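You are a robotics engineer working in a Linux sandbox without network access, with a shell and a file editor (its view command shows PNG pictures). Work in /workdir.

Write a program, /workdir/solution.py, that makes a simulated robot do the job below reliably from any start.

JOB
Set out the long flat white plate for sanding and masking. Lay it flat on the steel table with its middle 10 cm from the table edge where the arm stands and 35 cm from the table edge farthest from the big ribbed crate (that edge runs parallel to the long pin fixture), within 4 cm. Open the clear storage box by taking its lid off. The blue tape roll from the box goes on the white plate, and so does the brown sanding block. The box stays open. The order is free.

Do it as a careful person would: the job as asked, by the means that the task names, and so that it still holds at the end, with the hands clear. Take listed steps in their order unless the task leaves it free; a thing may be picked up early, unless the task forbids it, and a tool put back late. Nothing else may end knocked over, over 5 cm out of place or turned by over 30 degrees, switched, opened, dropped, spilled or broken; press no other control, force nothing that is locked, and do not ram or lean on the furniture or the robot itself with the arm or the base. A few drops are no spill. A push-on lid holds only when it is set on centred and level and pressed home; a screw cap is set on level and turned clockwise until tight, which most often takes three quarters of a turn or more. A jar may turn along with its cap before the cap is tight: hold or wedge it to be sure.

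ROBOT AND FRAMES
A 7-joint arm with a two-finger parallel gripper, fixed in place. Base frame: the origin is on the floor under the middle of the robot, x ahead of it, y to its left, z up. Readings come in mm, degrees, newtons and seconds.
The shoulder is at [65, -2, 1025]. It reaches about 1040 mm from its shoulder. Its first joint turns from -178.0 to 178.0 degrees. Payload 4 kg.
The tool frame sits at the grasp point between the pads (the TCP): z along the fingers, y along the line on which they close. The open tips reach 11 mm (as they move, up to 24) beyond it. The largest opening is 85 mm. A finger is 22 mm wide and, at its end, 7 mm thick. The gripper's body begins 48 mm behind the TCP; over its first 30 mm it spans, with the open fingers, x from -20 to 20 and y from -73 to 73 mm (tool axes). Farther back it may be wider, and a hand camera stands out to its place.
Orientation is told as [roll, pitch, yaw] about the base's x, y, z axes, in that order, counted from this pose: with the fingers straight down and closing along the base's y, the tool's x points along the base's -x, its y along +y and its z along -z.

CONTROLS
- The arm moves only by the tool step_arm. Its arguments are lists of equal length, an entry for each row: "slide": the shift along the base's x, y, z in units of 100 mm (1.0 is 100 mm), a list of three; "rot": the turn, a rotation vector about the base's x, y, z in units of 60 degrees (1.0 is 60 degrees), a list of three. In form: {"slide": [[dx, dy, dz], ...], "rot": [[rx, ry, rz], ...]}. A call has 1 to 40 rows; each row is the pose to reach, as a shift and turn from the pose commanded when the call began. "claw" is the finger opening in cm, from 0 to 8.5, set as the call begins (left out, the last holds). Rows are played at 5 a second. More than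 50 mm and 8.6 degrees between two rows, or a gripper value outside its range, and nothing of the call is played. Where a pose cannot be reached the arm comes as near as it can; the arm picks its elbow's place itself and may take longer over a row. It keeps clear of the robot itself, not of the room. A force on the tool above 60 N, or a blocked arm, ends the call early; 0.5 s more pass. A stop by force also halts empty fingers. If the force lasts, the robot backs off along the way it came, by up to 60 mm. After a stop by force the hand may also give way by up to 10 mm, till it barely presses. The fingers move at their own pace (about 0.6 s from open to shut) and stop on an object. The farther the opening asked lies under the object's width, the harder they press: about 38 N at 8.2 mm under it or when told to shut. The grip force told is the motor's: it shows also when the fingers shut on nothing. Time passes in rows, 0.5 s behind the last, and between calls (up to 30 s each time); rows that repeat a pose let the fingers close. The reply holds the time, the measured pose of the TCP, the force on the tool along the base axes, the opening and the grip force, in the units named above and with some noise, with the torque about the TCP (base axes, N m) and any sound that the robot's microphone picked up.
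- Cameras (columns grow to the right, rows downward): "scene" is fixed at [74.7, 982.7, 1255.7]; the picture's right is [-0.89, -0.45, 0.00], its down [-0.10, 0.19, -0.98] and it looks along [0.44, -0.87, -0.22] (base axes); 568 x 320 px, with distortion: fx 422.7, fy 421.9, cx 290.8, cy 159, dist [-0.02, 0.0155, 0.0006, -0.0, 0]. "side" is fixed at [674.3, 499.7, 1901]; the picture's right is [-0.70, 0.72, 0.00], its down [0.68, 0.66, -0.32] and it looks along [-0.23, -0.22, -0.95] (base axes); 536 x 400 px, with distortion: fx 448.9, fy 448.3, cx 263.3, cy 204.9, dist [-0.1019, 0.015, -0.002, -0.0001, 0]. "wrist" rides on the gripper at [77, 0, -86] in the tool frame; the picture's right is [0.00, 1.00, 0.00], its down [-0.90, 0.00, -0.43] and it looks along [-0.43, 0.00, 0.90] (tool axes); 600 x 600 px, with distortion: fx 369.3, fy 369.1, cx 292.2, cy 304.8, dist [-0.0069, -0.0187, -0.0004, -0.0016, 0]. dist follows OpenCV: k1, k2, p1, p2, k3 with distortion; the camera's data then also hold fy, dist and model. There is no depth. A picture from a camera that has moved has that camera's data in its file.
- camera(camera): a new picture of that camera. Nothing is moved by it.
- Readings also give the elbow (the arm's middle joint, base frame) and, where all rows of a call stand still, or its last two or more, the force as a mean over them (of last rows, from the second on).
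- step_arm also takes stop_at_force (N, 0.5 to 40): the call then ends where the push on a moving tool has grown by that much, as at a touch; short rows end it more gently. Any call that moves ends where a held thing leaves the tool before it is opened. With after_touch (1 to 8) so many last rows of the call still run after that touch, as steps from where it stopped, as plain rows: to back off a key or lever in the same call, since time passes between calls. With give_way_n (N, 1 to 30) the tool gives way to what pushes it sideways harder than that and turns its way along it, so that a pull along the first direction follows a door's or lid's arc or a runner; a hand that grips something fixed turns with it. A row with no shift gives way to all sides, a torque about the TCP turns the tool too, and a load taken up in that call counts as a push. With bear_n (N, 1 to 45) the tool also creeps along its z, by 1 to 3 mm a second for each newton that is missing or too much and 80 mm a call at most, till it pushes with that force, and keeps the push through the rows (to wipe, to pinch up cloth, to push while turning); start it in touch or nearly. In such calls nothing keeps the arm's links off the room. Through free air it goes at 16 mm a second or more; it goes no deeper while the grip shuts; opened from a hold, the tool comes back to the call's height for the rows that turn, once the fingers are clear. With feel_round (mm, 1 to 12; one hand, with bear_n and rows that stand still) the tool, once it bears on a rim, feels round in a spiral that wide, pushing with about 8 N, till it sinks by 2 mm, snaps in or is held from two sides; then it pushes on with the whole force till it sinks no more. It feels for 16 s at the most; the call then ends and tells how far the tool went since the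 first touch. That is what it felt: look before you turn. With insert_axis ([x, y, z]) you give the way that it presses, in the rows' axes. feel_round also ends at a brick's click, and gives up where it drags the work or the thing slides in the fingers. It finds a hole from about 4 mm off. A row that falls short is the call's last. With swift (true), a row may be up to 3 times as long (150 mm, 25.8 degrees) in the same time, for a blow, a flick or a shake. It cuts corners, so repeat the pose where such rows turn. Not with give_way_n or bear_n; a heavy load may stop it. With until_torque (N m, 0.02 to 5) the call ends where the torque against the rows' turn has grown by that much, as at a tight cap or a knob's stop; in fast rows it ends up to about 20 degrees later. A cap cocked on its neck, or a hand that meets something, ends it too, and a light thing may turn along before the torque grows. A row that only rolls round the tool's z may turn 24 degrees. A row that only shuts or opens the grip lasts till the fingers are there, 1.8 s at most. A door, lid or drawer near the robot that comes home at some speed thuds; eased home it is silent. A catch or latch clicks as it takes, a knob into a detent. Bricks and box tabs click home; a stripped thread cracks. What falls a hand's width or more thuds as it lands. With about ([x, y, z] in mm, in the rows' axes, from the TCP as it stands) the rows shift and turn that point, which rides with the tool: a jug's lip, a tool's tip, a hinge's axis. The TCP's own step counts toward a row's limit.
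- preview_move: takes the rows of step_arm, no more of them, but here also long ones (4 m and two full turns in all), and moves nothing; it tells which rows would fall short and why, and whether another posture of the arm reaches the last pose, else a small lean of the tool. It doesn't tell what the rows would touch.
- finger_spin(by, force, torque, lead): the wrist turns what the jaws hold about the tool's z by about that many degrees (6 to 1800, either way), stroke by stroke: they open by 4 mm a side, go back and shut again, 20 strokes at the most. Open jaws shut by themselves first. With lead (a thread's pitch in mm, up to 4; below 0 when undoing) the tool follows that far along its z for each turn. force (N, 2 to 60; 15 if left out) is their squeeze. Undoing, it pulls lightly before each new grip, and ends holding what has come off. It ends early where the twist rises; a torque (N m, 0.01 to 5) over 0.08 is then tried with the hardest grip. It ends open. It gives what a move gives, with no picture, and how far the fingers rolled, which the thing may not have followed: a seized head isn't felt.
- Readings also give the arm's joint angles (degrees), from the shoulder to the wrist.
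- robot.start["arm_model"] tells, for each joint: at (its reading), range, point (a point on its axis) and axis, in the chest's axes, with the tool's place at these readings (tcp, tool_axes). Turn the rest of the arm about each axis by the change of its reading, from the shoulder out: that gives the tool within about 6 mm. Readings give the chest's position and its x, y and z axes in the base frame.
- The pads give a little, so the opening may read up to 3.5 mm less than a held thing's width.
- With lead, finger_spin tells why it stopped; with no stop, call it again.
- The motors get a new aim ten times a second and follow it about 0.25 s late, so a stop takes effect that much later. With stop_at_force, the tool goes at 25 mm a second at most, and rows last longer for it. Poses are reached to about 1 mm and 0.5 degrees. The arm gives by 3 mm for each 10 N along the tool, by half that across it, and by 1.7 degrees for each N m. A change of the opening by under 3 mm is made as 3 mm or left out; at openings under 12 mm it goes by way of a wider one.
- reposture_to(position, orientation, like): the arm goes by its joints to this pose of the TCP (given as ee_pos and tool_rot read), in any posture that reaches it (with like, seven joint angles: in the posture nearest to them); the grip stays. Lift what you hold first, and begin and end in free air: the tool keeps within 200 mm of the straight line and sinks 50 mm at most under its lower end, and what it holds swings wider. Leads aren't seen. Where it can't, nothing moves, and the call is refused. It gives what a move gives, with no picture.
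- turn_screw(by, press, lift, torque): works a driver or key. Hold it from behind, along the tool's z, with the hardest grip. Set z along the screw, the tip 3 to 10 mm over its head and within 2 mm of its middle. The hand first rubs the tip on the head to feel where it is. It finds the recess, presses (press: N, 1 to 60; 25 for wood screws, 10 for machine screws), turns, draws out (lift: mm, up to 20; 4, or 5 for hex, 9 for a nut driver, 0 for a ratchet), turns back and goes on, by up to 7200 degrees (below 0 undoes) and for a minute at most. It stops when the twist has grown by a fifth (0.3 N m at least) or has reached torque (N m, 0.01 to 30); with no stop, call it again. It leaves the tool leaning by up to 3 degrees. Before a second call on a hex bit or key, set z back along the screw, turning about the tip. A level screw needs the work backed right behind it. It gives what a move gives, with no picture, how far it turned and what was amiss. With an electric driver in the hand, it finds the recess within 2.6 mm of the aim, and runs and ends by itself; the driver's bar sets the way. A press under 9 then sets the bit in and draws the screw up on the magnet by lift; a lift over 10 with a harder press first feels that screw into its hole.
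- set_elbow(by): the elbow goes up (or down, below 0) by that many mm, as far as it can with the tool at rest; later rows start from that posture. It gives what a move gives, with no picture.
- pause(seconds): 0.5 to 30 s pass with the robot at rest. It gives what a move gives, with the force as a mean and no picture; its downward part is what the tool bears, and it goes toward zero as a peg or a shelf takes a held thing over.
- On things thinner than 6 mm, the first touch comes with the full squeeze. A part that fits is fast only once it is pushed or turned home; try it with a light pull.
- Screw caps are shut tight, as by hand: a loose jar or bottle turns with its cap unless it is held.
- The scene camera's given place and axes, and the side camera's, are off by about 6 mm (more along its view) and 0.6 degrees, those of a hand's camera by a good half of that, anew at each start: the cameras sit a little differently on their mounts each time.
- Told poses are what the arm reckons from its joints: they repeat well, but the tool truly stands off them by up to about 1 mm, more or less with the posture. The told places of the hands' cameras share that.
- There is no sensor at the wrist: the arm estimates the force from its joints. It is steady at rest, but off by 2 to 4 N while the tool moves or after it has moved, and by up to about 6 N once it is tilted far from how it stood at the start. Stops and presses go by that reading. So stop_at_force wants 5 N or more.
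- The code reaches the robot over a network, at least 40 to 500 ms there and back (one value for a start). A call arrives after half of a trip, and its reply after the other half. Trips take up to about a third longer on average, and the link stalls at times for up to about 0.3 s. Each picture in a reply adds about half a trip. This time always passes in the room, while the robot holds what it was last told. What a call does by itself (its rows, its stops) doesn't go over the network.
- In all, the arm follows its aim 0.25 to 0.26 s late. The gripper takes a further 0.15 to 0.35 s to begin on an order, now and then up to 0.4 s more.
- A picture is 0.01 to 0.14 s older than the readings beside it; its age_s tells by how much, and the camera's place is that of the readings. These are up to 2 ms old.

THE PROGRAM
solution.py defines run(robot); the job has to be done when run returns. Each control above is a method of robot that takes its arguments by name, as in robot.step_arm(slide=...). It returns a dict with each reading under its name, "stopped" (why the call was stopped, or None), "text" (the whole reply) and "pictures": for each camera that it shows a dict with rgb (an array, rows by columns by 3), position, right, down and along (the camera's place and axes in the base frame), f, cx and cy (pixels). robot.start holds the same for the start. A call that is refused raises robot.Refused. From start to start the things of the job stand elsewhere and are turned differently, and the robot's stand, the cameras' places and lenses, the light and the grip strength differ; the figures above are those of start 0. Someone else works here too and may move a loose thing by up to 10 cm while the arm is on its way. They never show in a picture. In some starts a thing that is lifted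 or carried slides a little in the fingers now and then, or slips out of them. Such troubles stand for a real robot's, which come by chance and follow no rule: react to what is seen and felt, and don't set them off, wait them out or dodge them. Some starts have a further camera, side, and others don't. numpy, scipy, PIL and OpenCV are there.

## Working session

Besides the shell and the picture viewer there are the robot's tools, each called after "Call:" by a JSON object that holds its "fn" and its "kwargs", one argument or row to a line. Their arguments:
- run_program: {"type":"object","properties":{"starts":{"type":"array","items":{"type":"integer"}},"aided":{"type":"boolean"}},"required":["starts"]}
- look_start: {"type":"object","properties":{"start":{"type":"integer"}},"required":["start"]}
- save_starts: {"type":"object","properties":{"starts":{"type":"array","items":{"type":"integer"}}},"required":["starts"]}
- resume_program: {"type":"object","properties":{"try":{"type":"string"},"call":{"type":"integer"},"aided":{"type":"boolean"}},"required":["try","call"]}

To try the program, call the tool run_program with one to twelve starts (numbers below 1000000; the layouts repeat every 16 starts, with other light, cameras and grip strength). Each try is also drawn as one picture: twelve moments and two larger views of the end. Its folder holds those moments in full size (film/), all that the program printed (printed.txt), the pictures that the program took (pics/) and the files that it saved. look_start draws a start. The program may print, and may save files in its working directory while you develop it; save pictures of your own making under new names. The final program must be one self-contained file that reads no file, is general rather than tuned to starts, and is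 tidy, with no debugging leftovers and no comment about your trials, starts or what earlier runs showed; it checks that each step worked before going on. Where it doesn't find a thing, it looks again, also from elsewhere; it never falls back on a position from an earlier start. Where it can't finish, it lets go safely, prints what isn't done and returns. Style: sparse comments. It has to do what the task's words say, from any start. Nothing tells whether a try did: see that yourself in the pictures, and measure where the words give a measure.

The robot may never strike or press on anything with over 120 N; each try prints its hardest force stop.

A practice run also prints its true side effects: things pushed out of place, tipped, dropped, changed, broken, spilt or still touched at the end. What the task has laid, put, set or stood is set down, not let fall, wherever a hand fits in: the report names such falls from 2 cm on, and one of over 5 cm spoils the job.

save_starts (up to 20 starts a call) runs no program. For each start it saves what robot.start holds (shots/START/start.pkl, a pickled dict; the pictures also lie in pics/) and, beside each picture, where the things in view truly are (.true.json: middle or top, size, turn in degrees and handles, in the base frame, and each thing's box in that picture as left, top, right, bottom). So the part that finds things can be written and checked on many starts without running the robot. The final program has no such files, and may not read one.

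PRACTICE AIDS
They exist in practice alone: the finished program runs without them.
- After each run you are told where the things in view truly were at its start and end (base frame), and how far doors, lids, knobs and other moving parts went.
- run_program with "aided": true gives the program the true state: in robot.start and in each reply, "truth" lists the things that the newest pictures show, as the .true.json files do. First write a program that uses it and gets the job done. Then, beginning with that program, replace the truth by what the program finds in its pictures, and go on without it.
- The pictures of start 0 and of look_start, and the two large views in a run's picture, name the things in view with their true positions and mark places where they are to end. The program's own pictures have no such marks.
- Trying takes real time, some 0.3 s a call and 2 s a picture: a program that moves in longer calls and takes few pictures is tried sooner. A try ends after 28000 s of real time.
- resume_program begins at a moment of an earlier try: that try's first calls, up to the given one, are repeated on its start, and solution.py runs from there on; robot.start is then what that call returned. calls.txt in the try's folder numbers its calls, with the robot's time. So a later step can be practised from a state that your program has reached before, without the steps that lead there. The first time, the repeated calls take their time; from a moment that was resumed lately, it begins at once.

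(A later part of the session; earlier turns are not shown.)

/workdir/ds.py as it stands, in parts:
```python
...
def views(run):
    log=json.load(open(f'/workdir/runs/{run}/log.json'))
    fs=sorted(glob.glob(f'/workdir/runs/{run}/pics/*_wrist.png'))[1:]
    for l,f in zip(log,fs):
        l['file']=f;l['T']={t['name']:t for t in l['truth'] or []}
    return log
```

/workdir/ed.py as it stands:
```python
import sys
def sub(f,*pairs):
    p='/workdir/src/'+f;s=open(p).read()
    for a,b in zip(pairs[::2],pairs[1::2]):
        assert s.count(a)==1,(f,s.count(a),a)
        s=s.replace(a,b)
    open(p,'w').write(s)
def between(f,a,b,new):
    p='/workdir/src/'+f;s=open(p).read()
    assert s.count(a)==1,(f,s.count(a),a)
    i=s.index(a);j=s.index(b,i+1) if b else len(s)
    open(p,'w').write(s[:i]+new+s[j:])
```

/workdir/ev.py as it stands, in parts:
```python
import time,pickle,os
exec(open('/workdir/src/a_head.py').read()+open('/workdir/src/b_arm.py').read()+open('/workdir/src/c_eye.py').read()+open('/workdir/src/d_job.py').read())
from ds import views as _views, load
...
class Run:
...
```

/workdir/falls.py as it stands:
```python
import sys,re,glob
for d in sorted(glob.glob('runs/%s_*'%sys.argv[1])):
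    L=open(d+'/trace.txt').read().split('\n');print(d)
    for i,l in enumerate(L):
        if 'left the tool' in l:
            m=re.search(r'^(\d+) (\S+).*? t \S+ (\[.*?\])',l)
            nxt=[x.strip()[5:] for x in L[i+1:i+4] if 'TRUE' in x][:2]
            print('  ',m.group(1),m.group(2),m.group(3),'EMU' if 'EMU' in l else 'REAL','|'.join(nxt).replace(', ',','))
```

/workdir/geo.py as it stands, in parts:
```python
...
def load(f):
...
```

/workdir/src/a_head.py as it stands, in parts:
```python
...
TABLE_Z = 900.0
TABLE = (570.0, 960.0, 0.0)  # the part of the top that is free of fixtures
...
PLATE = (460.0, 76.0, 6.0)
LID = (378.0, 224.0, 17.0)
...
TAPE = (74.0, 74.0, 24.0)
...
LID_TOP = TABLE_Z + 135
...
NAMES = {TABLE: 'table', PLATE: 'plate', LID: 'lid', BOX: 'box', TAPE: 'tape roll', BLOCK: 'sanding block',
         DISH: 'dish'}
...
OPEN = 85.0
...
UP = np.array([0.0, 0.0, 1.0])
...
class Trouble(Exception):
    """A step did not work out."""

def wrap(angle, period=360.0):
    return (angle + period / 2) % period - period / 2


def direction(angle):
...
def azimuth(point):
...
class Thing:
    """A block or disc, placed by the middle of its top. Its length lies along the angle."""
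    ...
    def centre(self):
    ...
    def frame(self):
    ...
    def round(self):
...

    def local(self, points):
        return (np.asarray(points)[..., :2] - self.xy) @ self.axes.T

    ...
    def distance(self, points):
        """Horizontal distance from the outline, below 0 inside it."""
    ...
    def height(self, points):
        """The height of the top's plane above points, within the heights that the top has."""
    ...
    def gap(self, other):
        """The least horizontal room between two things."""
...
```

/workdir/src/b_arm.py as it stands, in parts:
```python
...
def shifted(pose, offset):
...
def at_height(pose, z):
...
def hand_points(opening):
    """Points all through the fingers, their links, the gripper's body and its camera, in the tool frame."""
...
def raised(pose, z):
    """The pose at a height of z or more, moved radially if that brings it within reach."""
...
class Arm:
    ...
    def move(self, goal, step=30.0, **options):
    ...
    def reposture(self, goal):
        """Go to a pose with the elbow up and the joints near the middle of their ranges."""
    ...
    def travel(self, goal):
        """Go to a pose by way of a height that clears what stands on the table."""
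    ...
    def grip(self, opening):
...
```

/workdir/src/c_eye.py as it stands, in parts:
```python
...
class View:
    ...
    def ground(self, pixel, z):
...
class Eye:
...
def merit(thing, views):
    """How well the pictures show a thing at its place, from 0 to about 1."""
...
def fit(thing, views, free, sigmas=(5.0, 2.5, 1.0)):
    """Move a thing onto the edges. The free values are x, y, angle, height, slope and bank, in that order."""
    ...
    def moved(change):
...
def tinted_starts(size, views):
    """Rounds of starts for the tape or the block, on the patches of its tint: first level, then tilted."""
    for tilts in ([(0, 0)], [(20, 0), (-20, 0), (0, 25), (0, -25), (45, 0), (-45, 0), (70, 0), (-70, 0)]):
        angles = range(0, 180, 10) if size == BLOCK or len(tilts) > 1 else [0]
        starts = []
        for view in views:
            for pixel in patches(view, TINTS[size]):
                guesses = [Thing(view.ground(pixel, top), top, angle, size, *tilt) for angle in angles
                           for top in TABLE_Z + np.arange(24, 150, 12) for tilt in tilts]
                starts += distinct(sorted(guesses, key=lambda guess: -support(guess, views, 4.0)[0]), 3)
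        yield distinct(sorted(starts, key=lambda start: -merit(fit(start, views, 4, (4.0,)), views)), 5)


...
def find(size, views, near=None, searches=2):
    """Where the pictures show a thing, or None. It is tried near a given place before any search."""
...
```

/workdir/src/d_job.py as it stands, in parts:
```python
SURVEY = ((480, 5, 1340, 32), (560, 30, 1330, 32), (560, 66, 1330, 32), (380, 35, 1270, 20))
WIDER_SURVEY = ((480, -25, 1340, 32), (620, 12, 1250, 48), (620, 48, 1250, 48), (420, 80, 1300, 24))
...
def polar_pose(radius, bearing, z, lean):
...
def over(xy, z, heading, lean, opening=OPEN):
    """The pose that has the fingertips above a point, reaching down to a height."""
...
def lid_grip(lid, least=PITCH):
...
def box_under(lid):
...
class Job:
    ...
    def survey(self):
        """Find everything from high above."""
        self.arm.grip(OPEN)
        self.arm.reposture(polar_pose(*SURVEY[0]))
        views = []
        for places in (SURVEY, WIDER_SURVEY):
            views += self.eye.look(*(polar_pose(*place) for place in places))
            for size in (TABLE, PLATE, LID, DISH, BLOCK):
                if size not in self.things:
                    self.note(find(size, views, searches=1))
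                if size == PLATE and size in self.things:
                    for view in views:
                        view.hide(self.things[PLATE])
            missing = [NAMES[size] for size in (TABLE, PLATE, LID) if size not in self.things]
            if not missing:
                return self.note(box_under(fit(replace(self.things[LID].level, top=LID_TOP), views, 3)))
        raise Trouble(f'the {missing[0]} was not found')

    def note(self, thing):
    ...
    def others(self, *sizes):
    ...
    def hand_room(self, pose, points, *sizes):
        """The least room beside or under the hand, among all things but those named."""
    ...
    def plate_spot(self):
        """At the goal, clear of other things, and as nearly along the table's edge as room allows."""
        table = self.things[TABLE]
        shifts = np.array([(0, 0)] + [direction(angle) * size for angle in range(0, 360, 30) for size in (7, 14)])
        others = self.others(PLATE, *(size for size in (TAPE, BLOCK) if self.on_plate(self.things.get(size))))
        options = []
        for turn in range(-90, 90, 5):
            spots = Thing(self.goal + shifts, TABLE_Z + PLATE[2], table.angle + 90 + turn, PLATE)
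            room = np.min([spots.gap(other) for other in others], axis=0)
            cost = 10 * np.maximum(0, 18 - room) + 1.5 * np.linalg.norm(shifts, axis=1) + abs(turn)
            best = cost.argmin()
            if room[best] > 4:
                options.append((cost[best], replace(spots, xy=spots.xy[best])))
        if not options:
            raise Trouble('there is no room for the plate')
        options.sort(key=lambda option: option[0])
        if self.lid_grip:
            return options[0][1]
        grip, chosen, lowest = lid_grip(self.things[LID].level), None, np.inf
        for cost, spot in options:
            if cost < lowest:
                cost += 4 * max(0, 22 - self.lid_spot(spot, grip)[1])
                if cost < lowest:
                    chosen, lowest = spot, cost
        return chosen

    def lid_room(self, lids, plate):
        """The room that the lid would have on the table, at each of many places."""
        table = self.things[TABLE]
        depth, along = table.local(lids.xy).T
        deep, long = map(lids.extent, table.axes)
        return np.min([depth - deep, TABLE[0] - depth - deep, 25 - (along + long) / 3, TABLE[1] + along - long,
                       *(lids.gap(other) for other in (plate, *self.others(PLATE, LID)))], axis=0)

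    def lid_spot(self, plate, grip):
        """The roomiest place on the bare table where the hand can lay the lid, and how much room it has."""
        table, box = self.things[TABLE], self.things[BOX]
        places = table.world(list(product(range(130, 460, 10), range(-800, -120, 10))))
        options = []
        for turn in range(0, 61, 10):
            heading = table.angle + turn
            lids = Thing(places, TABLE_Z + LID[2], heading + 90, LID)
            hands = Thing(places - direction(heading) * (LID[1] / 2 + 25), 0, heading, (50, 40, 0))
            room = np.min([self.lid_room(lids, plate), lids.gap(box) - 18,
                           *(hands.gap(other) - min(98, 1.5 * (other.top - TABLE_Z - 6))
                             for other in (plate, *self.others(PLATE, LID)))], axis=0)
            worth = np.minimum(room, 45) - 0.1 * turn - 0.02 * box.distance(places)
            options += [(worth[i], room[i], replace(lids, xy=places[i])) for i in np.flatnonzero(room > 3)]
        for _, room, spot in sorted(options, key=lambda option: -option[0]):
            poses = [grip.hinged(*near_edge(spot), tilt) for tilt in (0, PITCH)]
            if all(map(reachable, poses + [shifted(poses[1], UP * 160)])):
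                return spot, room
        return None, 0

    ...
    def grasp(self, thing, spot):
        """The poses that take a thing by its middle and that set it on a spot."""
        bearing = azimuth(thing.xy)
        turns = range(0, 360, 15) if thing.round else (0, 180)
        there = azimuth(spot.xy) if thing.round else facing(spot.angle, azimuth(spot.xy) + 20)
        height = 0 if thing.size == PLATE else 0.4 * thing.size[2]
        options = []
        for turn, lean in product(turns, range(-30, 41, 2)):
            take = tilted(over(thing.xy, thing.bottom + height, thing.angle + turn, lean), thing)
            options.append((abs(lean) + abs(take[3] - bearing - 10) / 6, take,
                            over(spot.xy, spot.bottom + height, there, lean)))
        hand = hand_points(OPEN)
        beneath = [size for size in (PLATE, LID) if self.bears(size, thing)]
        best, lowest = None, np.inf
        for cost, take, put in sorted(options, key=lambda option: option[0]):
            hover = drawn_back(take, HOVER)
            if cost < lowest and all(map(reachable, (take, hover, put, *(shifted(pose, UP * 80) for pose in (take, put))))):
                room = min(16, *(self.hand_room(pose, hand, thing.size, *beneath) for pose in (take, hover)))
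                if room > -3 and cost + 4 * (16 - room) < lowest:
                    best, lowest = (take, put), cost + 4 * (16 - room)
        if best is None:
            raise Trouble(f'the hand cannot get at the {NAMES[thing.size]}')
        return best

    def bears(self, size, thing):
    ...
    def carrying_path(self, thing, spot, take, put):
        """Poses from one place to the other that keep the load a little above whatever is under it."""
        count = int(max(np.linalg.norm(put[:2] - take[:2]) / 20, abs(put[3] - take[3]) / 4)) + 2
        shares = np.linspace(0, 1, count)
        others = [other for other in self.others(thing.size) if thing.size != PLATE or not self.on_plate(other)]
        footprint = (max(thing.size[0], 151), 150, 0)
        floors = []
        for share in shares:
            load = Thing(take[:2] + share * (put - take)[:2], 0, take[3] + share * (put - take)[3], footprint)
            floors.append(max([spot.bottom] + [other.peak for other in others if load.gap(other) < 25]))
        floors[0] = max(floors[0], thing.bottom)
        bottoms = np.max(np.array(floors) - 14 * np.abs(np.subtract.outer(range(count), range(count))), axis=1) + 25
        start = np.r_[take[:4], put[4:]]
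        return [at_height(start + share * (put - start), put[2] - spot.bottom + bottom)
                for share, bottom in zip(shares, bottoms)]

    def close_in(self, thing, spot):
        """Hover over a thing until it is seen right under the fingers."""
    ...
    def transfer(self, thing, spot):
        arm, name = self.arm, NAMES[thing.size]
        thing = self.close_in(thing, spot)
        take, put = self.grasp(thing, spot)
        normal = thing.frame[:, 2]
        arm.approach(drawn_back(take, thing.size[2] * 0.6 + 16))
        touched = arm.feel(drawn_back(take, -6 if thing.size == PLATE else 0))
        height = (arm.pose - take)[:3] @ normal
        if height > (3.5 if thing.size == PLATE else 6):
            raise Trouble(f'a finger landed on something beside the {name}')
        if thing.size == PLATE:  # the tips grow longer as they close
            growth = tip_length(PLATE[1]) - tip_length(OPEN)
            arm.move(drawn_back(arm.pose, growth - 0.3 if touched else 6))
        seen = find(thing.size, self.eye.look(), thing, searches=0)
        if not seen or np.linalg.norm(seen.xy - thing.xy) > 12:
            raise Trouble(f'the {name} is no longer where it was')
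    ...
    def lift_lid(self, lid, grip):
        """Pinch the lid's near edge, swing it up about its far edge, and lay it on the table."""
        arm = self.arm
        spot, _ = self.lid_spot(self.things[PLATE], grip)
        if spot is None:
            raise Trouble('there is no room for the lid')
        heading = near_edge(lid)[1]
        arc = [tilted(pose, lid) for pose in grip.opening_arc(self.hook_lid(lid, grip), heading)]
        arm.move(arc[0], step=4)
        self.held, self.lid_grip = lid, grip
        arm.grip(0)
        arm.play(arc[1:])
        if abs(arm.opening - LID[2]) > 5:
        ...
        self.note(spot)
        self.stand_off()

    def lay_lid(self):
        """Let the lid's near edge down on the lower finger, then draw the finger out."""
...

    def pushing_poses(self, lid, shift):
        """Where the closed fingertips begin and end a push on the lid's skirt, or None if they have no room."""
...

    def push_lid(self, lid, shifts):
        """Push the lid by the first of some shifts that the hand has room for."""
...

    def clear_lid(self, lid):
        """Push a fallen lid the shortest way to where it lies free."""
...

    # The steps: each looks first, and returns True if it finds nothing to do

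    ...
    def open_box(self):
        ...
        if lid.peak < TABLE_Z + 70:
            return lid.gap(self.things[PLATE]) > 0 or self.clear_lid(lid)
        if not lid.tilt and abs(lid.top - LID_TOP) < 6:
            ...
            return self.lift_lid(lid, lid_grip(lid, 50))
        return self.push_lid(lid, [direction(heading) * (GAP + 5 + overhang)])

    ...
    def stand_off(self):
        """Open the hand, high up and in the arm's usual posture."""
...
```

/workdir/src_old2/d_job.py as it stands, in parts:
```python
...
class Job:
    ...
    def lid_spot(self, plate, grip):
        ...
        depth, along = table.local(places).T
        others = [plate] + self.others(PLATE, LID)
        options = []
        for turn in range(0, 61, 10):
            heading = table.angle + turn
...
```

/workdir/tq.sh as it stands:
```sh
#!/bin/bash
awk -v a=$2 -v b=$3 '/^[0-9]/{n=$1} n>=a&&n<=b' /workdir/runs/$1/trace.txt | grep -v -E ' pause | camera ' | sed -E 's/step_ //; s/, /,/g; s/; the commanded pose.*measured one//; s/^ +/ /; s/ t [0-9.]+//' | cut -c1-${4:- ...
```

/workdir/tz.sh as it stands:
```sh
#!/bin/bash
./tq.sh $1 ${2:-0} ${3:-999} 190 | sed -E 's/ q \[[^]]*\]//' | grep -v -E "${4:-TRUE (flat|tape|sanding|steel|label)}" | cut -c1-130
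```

```bash
cd /workdir && python3 falls.py 023; python3 falls.py 024; ./tz.sh 024_start9 30 95 'TRUE (flat|sanding|steel|label)' | cut -c1-120
```

```text
runs/023_start13
   30 transfer:965 [341.9, 551.6, 952.0] REAL flat white plate (350.0,538.0,903.0) -95.0 0
   125 transfer:965 [343.2, 478.1, 977.1] REAL sanding block (344.0,476.0,921.0) -91.0 0
runs/024_start9
   29 transfer:964 [343.3, 600.2, 974.0] REAL flat white plate (343.0,599.0,903.0) -90.0 0
30 release:1113 3 [341.6,600.9,973.0] [0,0,-90] F [1.5,0.9,1.3] w 0.0  
31 <lambda>:1123 7 [342.0,600.6,1017.5] [0,0,-90] F [0.1,0.2,0.7] w 0.0  
32 stand_off:1102 9 [257.1,419.2,1210.4] [0,0,-90] F [0.8,2.2,-0.6] w 0.0  
33 stand_off:1103 3 [257.1,419.6,1210.1] [0,0,-90] F [0.4,2.2,-0.2] w 85.1  
34 stand_off:1104 repos 0 [264.2,434.2,1299.8] [0,24,-115] F [-1.5,3.4,-1.0] w 85.1  
35 seek:779 8 [321.1,552.8,1128.7] [0,18,-116] F [-0.9,3.0,-0.2] w 85.1  
 FIND plate 1 343,600,905 a91 s0 b0 q0.91 err 0,1,-1 tilt 0 0.2s
38 close_in:930 11 [317.2,546.1,1100.0] [0,0,-89] F [1.3,1.0,1.5] w 85.1  
39 close_in:930 16 [343.8,599.7,959.2] [0,0,-90] F [-0.5,1.8,2.3] w 85.1  
 FIND plate 1 342,600,905 a91 s0 b0 q0.90 err -1,1,-1 tilt 0 0.4s
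42 transfer:946 4 [342.3,600.9,929.5] [0,0,-90] F [1.3,2.1,0.7] w 85.1  
43 transfer:947 7 [343.1,600.3,910.7] [0,0,-89] F [0.5,0.4,2.0] w 85.1 TOUCH 
44 transfer:953 1 [343.4,600.3,913.9] [0,0,-89] F [0.5,1.5,1.1] w 85.1  
 FIND plate 1 343,600,906 a91 s0 b0 q0.74 err -0,1,0 tilt 0 0.2s
47 transfer:959 3 [343.4,600.2,914.1] [0,0,-89] F [0.7,1.4,2.6] w 76.0  
48 transfer:962 2 [343.1,600.3,928.1] [0,0,-89] F [1.0,1.4,-6.4] w 76.0  
49 transfer:964 6 [343.1,600.9,978.7] [0,0,-89] F [-0.5,0.9,-5.6] w 76.0  
50 transfer:965 1 [341.7,601.1,978.9] [0,0,-90] F [-0.3,2.3,-4.8] w 76.0  
51 transfer:966 3 [342.1,600.4,935.0] [0,0,-90] F [0.6,1.2,-3.7] w 76.0  
52 transfer:967 10 [342.0,601.0,914.1] [0,0,-90] F [0.3,0.8,-2.5] w 76.0 TOUCH 
53 transfer:969 3 [341.9,600.3,914.1] [0,0,-90] F [1.6,1.5,0.6] w 85.1  
54 transfer:973 6 [341.6,600.2,959.0] [0,0,-90] F [0.5,1.4,0.1] w 85.1  
55 seek:779 6 [315.7,546.1,1100.1] [0,0,-90] F [-0.4,0.2,0.1] w 85.1  
56 seek:779 10 [319.4,553.3,1130.2] [0,18,-115] F [-1.3,2.4,-2.1] w 85.1  
 FIND plate 1 342,601,905 a90 s0 b0 q0.91 err 0,1,-1 tilt 0 0.3s
59 seek:779 8 [508.3,588.4,1181.7] [0,34,-128] F [-2.5,2.2,-1.3] w 85.1  
 FIND lid 1 590,695,917 a110 s0 b0 q0.90 err 1,1,1 tilt 0 0.3s
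62 seek:779 12 [606.1,207.9,1200.7] [0,18,-159] F [-1.6,2.4,1.2] w 85.1  
 FIND tape roll 1 601,460,930 a-15 s-8 b11 q0.83 err -1,1,-1 tilt 0 3.1s
65 seek:785 7 [602.0,376.3,1165.0] [0,18,-145] F [0.3,0.4,-0.4] w 85.1  
68 seek:785 6 [519.1,475.0,1164.6] [0,18,-134] F [0.1,-0.6,0.0] w 85.1  
 FIND tape roll 2 602,460,930 a-11 s-6 b10 q1.09 err 1,-0,-2 tilt -2 0.6s
71 close_in:930 20 [571.0,469.7,1100.1] [-9,32,148] F [-0.4,0.4,2.4] w 85.1  
72 close_in:930 13 [569.6,469.8,973.7] [-9,32,148] F [-0.1,0.7,3.4] w 85.1  
 FIND tape roll 1 602,459,932 a-6 s-6 b11 q1.05 err 0,-1,0 tilt -0 0.5s
75 transfer:946 3 [582.6,468.9,959.8] [-8,29,139] F [-1.0,0.1,3.1] w 85.1  
76 transfer:947 8 [597.0,462.5,933.9] [-8,29,139] F [-0.8,1.3,4.7] w 85.1  
 FIND tape roll 1 602,459,932 a2 s-3 b10 q0.98 err 0,-0,0 tilt -2 0.4s
79 transfer:959 3 [596.9,463.3,934.2] [-8,29,139] F [-0.7,0.3,3.1] w 73.3  
80 transfer:962 6 [583.3,469.6,960.8] [-8,29,139] F [0.7,0.0,0.4] w 73.3  
 TRUE tape roll (588.0,468.0,947.0) 68.0 13
81 transfer:964 11 [584.0,469.6,1075.5] [-8,29,139] F [-1.1,1.1,1.2] w 73.3  
 TRUE tape roll (589.0,468.0,1062.0) 68.0 13
82 transfer:965 25 [582.4,468.0,1074.5] [-6,33,140] F [-0.5,0.6,2.7] w 73.3  [('out of reach,approached as far as the ar
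 TRUE tape roll (588.0,465.0,1061.0) 68.0 9
83 release:1113 3 [582.4,467.9,1074.7] [-6,33,140] F [-0.5,0.4,2.7] w 73.3  
84 release:1116 36 [582.8,468.3,937.4] [-6,33,140] F [-1.8,0.1,3.7] w 73.3 TOUCH 
 TRUE tape roll (588.0,466.0,924.0) 68.0 11
85 release:1120 3 [581.7,467.9,937.2] [-6,33,140] F [-0.8,1.2,2.3] w 85.1  
 TRUE tape roll (588.0,465.0,921.0) 69.0 15
86 <lambda>:1123 7 [560.8,479.7,975.3] [-6,33,140] F [0.1,0.0,1.5] w 85.1  
87 stand_off:1102 9 [488.4,410.8,1209.2] [-6,33,140] F [0.5,0.4,2.7] w 85.1  
88 stand_off:1103 3 [488.5,410.6,1209.0] [-6,33,140] F [0.6,0.5,3.0] w 85.1  
89 stand_off:1104 repos 0 [407.0,331.9,1300.7] [0,24,-136] F [-0.6,2.2,0.5] w 85.1  
90 seek:779 9 [544.0,433.5,1105.7] [0,18,-138] F [-1.3,2.3,0.0] w 85.1  
 FIND tape roll 1 589,464,927 a-3 s0 b0 q1.07 err 1,-1,-6 tilt -15 0.4s
93 <lambda>:1123 7 [533.3,424.4,1149.2] [0,18,-138] F [-0.2,1.6,-0.3] w 85.1  
94 stand_off:1102 2 [525.5,417.5,1209.9] [0,18,-138] F [0.1,1.0,-0.4] w 85.1  
95 stand_off:1103 3 [525.5,417.6,1209.4] [0,18,-138] F [0.0,1.4,-0.5] w 85.1  
```

```bash
cd /workdir && ./tz.sh 024_start9 96 118 'TRUE (flat|sanding|steel|label)' | cut -c1-120; grep 'TRUE clear' runs/024_start9/trace.txt; python3 - <<'E'
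import json
L=json.load(open('/workdir/runs/024_start9/log.json'))
for i,l in enumerate(L): print(i,l['n'],[t['centre'] for t in l['truth'] if t['name']=='clear storage box'],end='; ')
E
```

```text
96 stand_off:1104 repos 0 [417.5,320.6,1300.3] [0,24,-138] F [0.1,2.4,0.3] w 85.1  
97 seek:779 9 [549.3,429.7,1100.7] [0,18,-139] F [-0.4,1.8,1.5] w 85.1  
 FIND tape roll 1 588,464,929 a-0 s0 b0 q1.09 err 0,-1,-4 tilt -15 0.3s
100 close_in:930 14 [551.6,456.9,1100.6] [0,22,164] F [-0.6,0.0,1.4] w 85.1  
101 close_in:930 13 [566.7,470.6,974.6] [0,22,165] F [-0.9,0.2,3.1] w 85.1  
 FIND tape roll 1 589,463,933 a-1 s-5 b13 q1.05 err -0,0,0 tilt -1 0.3s
104 transfer:946 6 [568.2,470.2,962.0] [-10,28,143] F [-1.6,-0.1,1.7] w 85.1  
105 transfer:947 8 [583.0,466.0,934.7] [-10,28,143] F [-0.3,0.8,2.9] w 85.1  
 FIND tape roll 1 588,463,933 a6 s-3 b14 q0.98 err -1,0,0 tilt -1 0.3s
108 transfer:959 3 [582.9,466.1,934.9] [-10,28,143] F [-0.3,0.8,2.9] w 74.9  
109 transfer:962 6 [568.0,470.2,961.4] [-10,28,143] F [0.4,0.3,0.6] w 74.9  
 TRUE tape roll (573.0,470.0,948.0) 69.0 15
110 transfer:964 11 [568.4,469.9,1076.1] [-10,28,143] F [-0.9,0.9,-0.2] w 73.3  
 TRUE tape roll (574.0,469.0,1062.0) 73.0 15
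111 transfer:965 25 [340.0,651.9,956.0] [0,40,-114] F [-0.9,3.2,-2.5] w 73.3  
 TRUE tape roll (344.0,660.0,943.0) 171.0 1
112 transfer:966 1 [339.1,651.6,955.7] [0,40,-113] F [-0.7,2.8,-1.6] w 73.3  
113 transfer:967 10 [338.8,651.5,931.2] [0,40,-113] F [-0.7,3.6,-1.4] w 73.3 TOUCH 
 TRUE tape roll (342.0,659.0,918.0) 172.0 0
114 transfer:969 3 [339.2,650.9,931.5] [0,40,-113] F [-1.6,3.3,-1.9] w 85.1  
115 transfer:973 6 [339.5,650.9,976.1] [0,40,-113] F [0.0,3.8,-1.9] w 85.1  
116 seek:779 6 [339.4,651.3,1100.0] [0,40,-113] F [-1.3,3.1,-2.0] w 85.1  
117 seek:779 7 [320.9,610.4,1104.5] [0,18,-113] F [-0.9,3.3,0.6] w 85.1  
      TRUE clear storage box (643.0, 260.0, 963.0) -174.0 0
      TRUE clear storage box (654.0, 226.0, 963.0) -171.0 0
0 5 [[654.0, 226.0, 963.0]]; 1 8 [[654.0, 226.0, 963.0]]; 2 11 [[654.0, 226.0, 963.0]]; 3 14 [[654.0, 226.0, 963.0]]; 4 17 [[654.0, 226.0, 963.0]]; 5 21 [[654.0, 226.0, 963.0]]; 6 26 [[654.0, 226.0, 963.0]]; 7 37 [[654.0, 226.0, 963.0]]; 8 41 [[654.0, 226.0, 963.0]]; 9 46 [[654.0, 226.0, 963.0]]; 10 58 [[654.0, 226.0, 963.0]]; 11 61 [[654.0, 226.0, 963.0]]; 12 64 [[654.0, 226.0, 963.0]]; 13 67 [[654.0, 226.0, 963.0]]; 14 70 [[654.0, 226.0, 963.0]]; 15 74 [[654.0, 226.0, 963.0]]; 16 78 [[654.0, 226.0, 963.0]]; 17 92 [[654.0, 226.0, 963.0]]; 18 99 [[654.0, 226.0, 963.0]]; 19 103 [[654.0, 226.0, 963.0]]; 20 107 [[654.0, 226.0, 963.0]]; 21 119 [[654.0, 226.0, 963.0]]; 22 122 [[654.0, 226.0, 963.0]]; 23 126 [[654.0, 226.0, 963.0]]; 24 130 [[654.0, 226.0, 963.0]]; 25 142 [[654.0, 226.0, 963.0]]; 26 145 [[654.0, 226.0, 963.0]]; 27 148 [[654.0, 226.0, 963.0]]; 28 151 [[654.0, 226.0, 963.0]]; 29 154 [[654.0, 226.0, 963.0]]; 30 157 [[654.0, 226.0, 963.0]]; 31 160 [[654.0, 226.0, 963.0]]; 
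```

```bash
cd /workdir && ./tz.sh 022_start0 134 235 'TRUE (flat|sanding|steel|label)|stand_off|lambda|release' | cut -c1-110 | grep -v seek; cat > pv.py <<'E'
# pv.py run idx... : montage of wrist pictures by call number
import sys,json,glob,cv2,numpy as np
d='/workdir/runs/'+sys.argv[1];L=json.load(open(d+'/log.json'));F=sorted(glob.glob(d+'/pics/*_wrist.png'),key=lambda f:int(f.split('/')[-1].split('_')[0]))[-len(L):]
ims=[]
for a in sys.argv[2:]:
    i=min(range(len(L)),key=lambda k:abs(L[k]['n']-int(a)));im=cv2.resize(cv2.imread(F[i]),(420,420),interpolation=cv2.INTER_AREA);cv2.putText(im,str(L[i]['n']),(5,20),0,.6,(0,0,255),2);ims.append(im)
while len(ims)%3 and len(ims)>3: ims.append(ims[0]*0)
cv2.imwrite('/workdir/v/pv.png',np.vstack([np.hstack(ims[i:i+3]) for i in range(0,len(ims),3)]))
E
python3 pv.py 022_start0 142 160 175; cp v/pv.png v/pv0.png; python3 pv.py 022_start1 40 43 46; python3 -c "
import cv2,numpy as np
cv2.imwrite('/workdir/v/pv.png',np.vstack([cv2.imread('/workdir/v/pv0.png'),cv2.imread('/workdir/v/pv.png')]))"
```

```text
134 transfer:965 21 [569.0,376.6,1076.1] [0,18,-121] F [2.2,-0.3,2.5] w 0.0 EMULATED the held thing left the t
 TRUE tape roll (591.0,368.0,1037.0) -178.0 5
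 TRUE tape roll (587.0,358.0,1015.0) -173.0 59
 FIND tape roll 1 None 1.5s
 FIND tape roll 2 None 3.9s
 FIND tape roll 4 592,360,1007 a-5 s4 b34 q0.53 err 6,8,-18 tilt -25 BAD 7.6s
161 close_in:930 13 [587.2,334.1,1099.6] [-32,12,-172] F [2.6,0.0,-0.6] w 85.0  
162 close_in:930 6 [586.5,334.5,1045.9] [-32,12,-172] F [3.6,0.9,0.9] w 85.0  
 FIND tape roll 1 None 4.5s
 FIND tape roll 1 None 1.6s
 FIND tape roll 2 None 3.1s
 FIND tape roll 4 591,359,1007 a11 s14 b31 q0.53 err 5,8,-18 tilt -25 BAD 6.8s
190 close_in:930 17 [586.7,333.9,1100.5] [-34,6,178] F [2.0,0.6,0.4] w 85.0  
191 close_in:930 6 [585.8,333.4,1046.3] [-34,6,178] F [1.3,0.2,0.1] w 85.0  
 FIND tape roll 1 595,355,1023 a170 s44 b4 q0.65 err -1,-2,-1 tilt -15 3.2s
 FIND tape roll 1 589,357,1025 a13 s3 b38 q0.50 err 1,7,1 tilt -21 2.6s
 FIND tape roll 2 591,348,1020 a12 s9 b58 q0.80 err 3,0,-1 tilt -0 3.0s
207 close_in:930 16 [595.6,308.4,1116.0] [-56,22,-159] F [3.9,0.4,1.0] w 85.0  
208 close_in:930 8 [595.9,308.7,1045.1] [-56,22,-159] F [4.1,-0.7,0.5] w 85.0  
 FIND tape roll 1 590,347,1021 a15 s14 b58 q0.88 err 2,-1,-0 tilt 0 0.4s
211 transfer:946 6 [592.6,324.3,1034.0] [-58,14,-164] F [4.7,0.8,0.8] w 85.0  
212 transfer:947 8 [590.6,338.1,1026.9] [-58,14,-164] F [4.3,1.2,1.7] w 85.0 TOUCH 
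 FIND tape roll 1 590,348,1020 a19 s21 b56 q0.84 err 2,0,-1 tilt 1 2.7s
 FIND tape roll 2 591,348,1020 a26 s29 b54 q0.83 err 3,0,-1 tilt 2 4.1s
226 close_in:930 14 [595.6,308.1,1123.2] [-57,17,-163] F [3.8,0.6,1.0] w 85.0  
227 close_in:930 8 [594.7,308.3,1044.5] [-57,17,-163] F [4.5,0.4,1.0] w 85.0  
 FIND tape roll 1 590,348,1021 a27 s29 b53 q0.90 err 1,-0,-0 tilt 1 0.3s
230 transfer:946 2 [592.0,324.8,1034.6] [-57,16,-163] F [4.8,1.0,0.7] w 85.0  
231 transfer:947 8 [591.0,343.2,1025.4] [-57,16,-163] F [3.2,1.1,2.3] w 85.0 TOUCH 
```

View /workdir/v/pv.png

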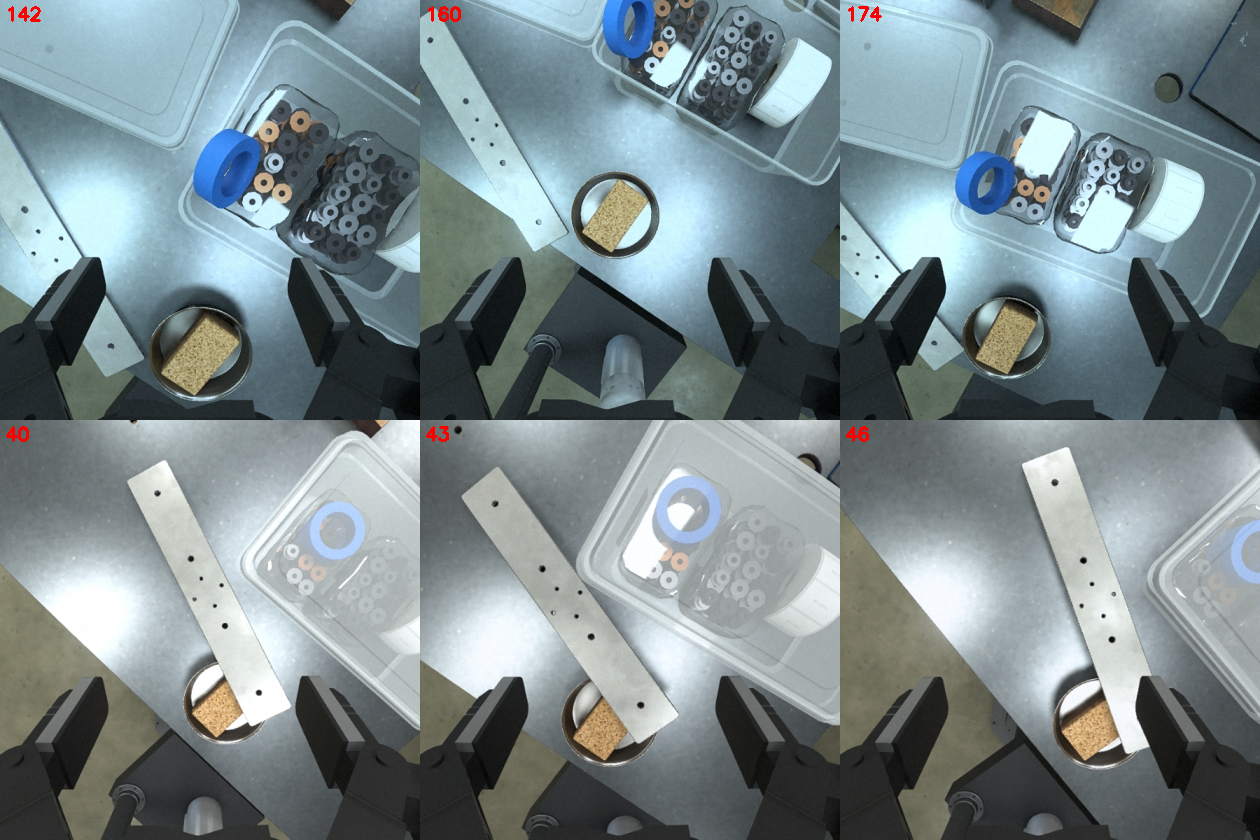

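```bash
cd /workdir && cat > e2.py <<'E'
from ed import *
sub('c_eye.py', '''                guesses = [Thing(view.ground(pixel, top), top, angle, size, *tilt) for angle in angles
                           for top in TABLE_Z + np.arange(24, 150, 12) for tilt in tilts]
''', '''                middles = [Thing(view.ground(pixel, z), z, angle, size, *tilt) for angle in angles
                           for z in TABLE_Z + np.arange(12, 150, 12) for tilt in tilts]
                guesses = [middle.moved(middle.frame[:, 2] * size[2] / 2) for middle in middles]
''')
sub('a_head.py', '''    def local(self, points):''', '''    def moved(self, shift):
        return replace(self, xy=self.xy + shift[:2], top=self.top + shift[2])

    def local(self, points):''')
sub('d_job.py', '''        self.arm.grip(OPEN)
        self.arm.reposture(polar_pose(*SURVEY[0]))
        views = []
''', '''        self.stand_off()
        views = []
''', '''                return self.note(box_under(fit(replace(self.things[LID].level, top=LID_TOP), views, 3)))
''', '''                lid = self.note(fit(replace(self.things[LID].level, top=LID_TOP), views, 3))
                return self.note(box_under(lid))
''', "SURVEY = ((480, 5, 1340, 32), (560, 30, 1330, 32), (560, 66, 1330, 32), (380, 35, 1270, 20))", "SURVEY = ((560, 66, 1330, 32), (560, 30, 1330, 32), (480, 5, 1340, 32), (380, 35, 1270, 20))",
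"lid_grip(self.things[LID].level), None", "lid_grip(self.things[LID]), None")
between('d_job.py', '    def lid_room', '    def lid_spot', '''    def table_room(self, places, others):
        """The room that a thing would have on the table, at each of many places."""
        table = self.things[TABLE]
        depth, along = table.local(places.xy).T
        deep, long = map(places.extent, table.axes)
        return np.min([depth - deep / 2 - 40, TABLE[0] - depth - deep, 25 - (along + long) / 3, TABLE[1] + along - long,
                       *(places.gap(other) for other in others)], axis=0)

''')
sub('d_job.py', '''            room = np.min([self.lid_room(lids, plate), lids.gap(box) - 18,
                           *(hands.gap(other) - min(98, 1.5 * (other.top - TABLE_Z - 6))
                             for other in (plate, *self.others(PLATE, LID)))], axis=0)
''', '''            room = np.min([self.table_room(lids, others), lids.gap(box) - 18,
                           *(hands.gap(other) - min(98, 1.5 * (other.top - TABLE_Z - 6)) for other in others)], axis=0)
''', '''        options = []
        for turn in range(0, 61, 10):''', '''        others = [plate] + self.others(PLATE, LID)
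        options = []
        for turn in range(0, 61, 10):''',
'''        if best is None:
            raise Trouble(f'the hand cannot get at the {NAMES[thing.size]}')
        return best
''', '''        if best is None:
            raise Crowded(f'the hand cannot get at the {NAMES[thing.size]}')
        return best
''',
'''        start = np.r_[take[:4], put[4:]]
        return [at_height(start + share * (put - start), put[2] - spot.bottom + bottom)
                for share, bottom in zip(shares, bottoms)]
''', '''        bottoms += (thing.peak - thing.top) * (1 - shares)
        return [at_height(take + share * (put - take), put[2] - spot.bottom + bottom)
                for share, bottom in zip(shares, bottoms)]
''',
'''        thing = self.close_in(thing, spot)
        take, put = self.grasp(thing, spot)
''', '''        try:
            thing = self.close_in(thing, spot)
            take, put = self.grasp(thing, spot)
        except Crowded:
            return self.push_free(self.things[thing.size], 45)
''',
"self.clear_lid(lid)", "self.push_free(lid, 15)", "self.push_lid(lid, [direction(heading)", "self.push(lid, [direction(heading)")
sub('a_head.py', '''def wrap(''', '''class Crowded(Trouble):
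    """A thing lies where the hand has no room to take it."""


def wrap(''')
between('d_job.py', '    def pushing_poses', '    # The steps', '''    # Pushing what has fallen

    def pushing_poses(self, thing, shift):
        """Where the closed fingertips begin and end a push on a thing's side, or None if they have no room."""
        way = shift / np.linalg.norm(shift)
        reach = thing.size[0] / 2 if thing.round else 0.5 / np.max(np.abs(thing.axes @ way) / thing.size[:2])
        contact, start = thing.xy - way * reach, thing.xy - way * (reach + 28)
        floor = max([TABLE_Z] + [other.height(contact) for other in self.others(thing.size)
                                 if other.distance([start, contact]).min() < 14])
        z = max(thing.height(contact) - 14, floor + 2.5)
        hand = hand_points(0)
        for lean, turn in product(range(0, 41, 8), (0, 90, -90)):
            first, last = (over(xy, z, azimuth(start) + turn, lean, 0) for xy in (start, contact - way * 11 + shift))
            if (z < thing.height(contact) - 2 and all(map(reachable, (first, last, shifted(first, UP * 80)))) and
                    min(self.hand_room(pose, hand, thing.size) for pose in (first, (first + last) / 2, last)) > 2):
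                return first, last
        return None

    def push(self, thing, shifts):
        """Push a thing by the first of some shifts that the hand has room for."""
        arm = self.arm
        poses = next(filter(None, (self.pushing_poses(thing, shift) for shift in shifts)), None)
        if not poses:
            raise Trouble(f'the hand cannot get at the {NAMES[thing.size]}')
        arm.move(raised(arm.pose, arm.clear_z))
        arm.grip(0)
        arm.travel(poses[0])
        self.set_down.discard(thing.size)
        arm.move(poses[1], step=5, stop_at_force=12)
        stroke = (arm.pose - poses[0])[:3]
        self.note(thing.moved(stroke))
        arm.move(shifted(arm.pose, UP * 40 - stroke * 0.1))
        self.stand_off()

    def push_free(self, thing, wanted):
        """Push a thing the shortest way to where it has the wanted room all round."""
        shifts = np.array([direction(thing.angle + turn) * length
                           for length in range(20, 240, 20) for turn in range(0, 360, 15)])
        now, halfway, room = (self.table_room(replace(thing, xy=thing.xy + shifts * share), self.others(thing.size))
                              for share in (0, 0.5, 1))
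        order = np.argsort(0.05 * np.linalg.norm(shifts, axis=1) - np.minimum(room, wanted))
        self.push(thing, [shifts[i] for i in order if room[i] > now[i] + 5 and halfway[i] > min(now[i], 0) - 5])

''')
E
python3 e2.py && ./mk.sh dev && cat > t9.py <<'E'
exec(open('ev.py').read())
r=Run('022_start0')
ns=[l['n'] for l in r.log]
for group in ([142],[145,148],[160],[164],[171],[174,177]):
    vs=[r[min(range(len(ns)),key=lambda k:abs(ns[k]-n))] for n in group]
    t0=time.time();f=find(TAPE,vs);T=Thing(np.array([591,348.]),1020,12,TAPE,9,58)
    print(group,f and (f.centre.round(),round(f.tilt),round(merit(f,vs),2)),round(merit(fit(T,vs,6),vs),2),round(time.time()-t0,1))
E
python3 t9.py; cat ds.py | head -30
```

```text
[142] (array([ 590.,  348., 1022.]), 59, np.float64(0.8)) 0.81 1.8
[145, 148] (array([ 591.,  348., 1021.]), 59, np.float64(0.81)) 0.8 4.8
[160] (array([ 590.,  360., 1013.]), 40, np.float64(0.56)) 0.77 2.8
[164] None 0.46 3.4
[171] (array([ 590.,  348., 1022.]), 59, np.float64(0.85)) 0.84 1.5
[174, 177] (array([ 591.,  348., 1021.]), 59, np.float64(0.8)) 0.8 4.1
import json,glob,numpy as np,cv2
from geo import load
def views(run):
    log=json.load(open(f'/workdir/runs/{run}/log.json'))
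    fs=sorted(glob.glob(f'/workdir/runs/{run}/pics/*_wrist.png'))[1:]
    for l,f in zip(log,fs):
        l['file']=f;l['T']={t['name']:t for t in l['truth'] or []}
    return log
```

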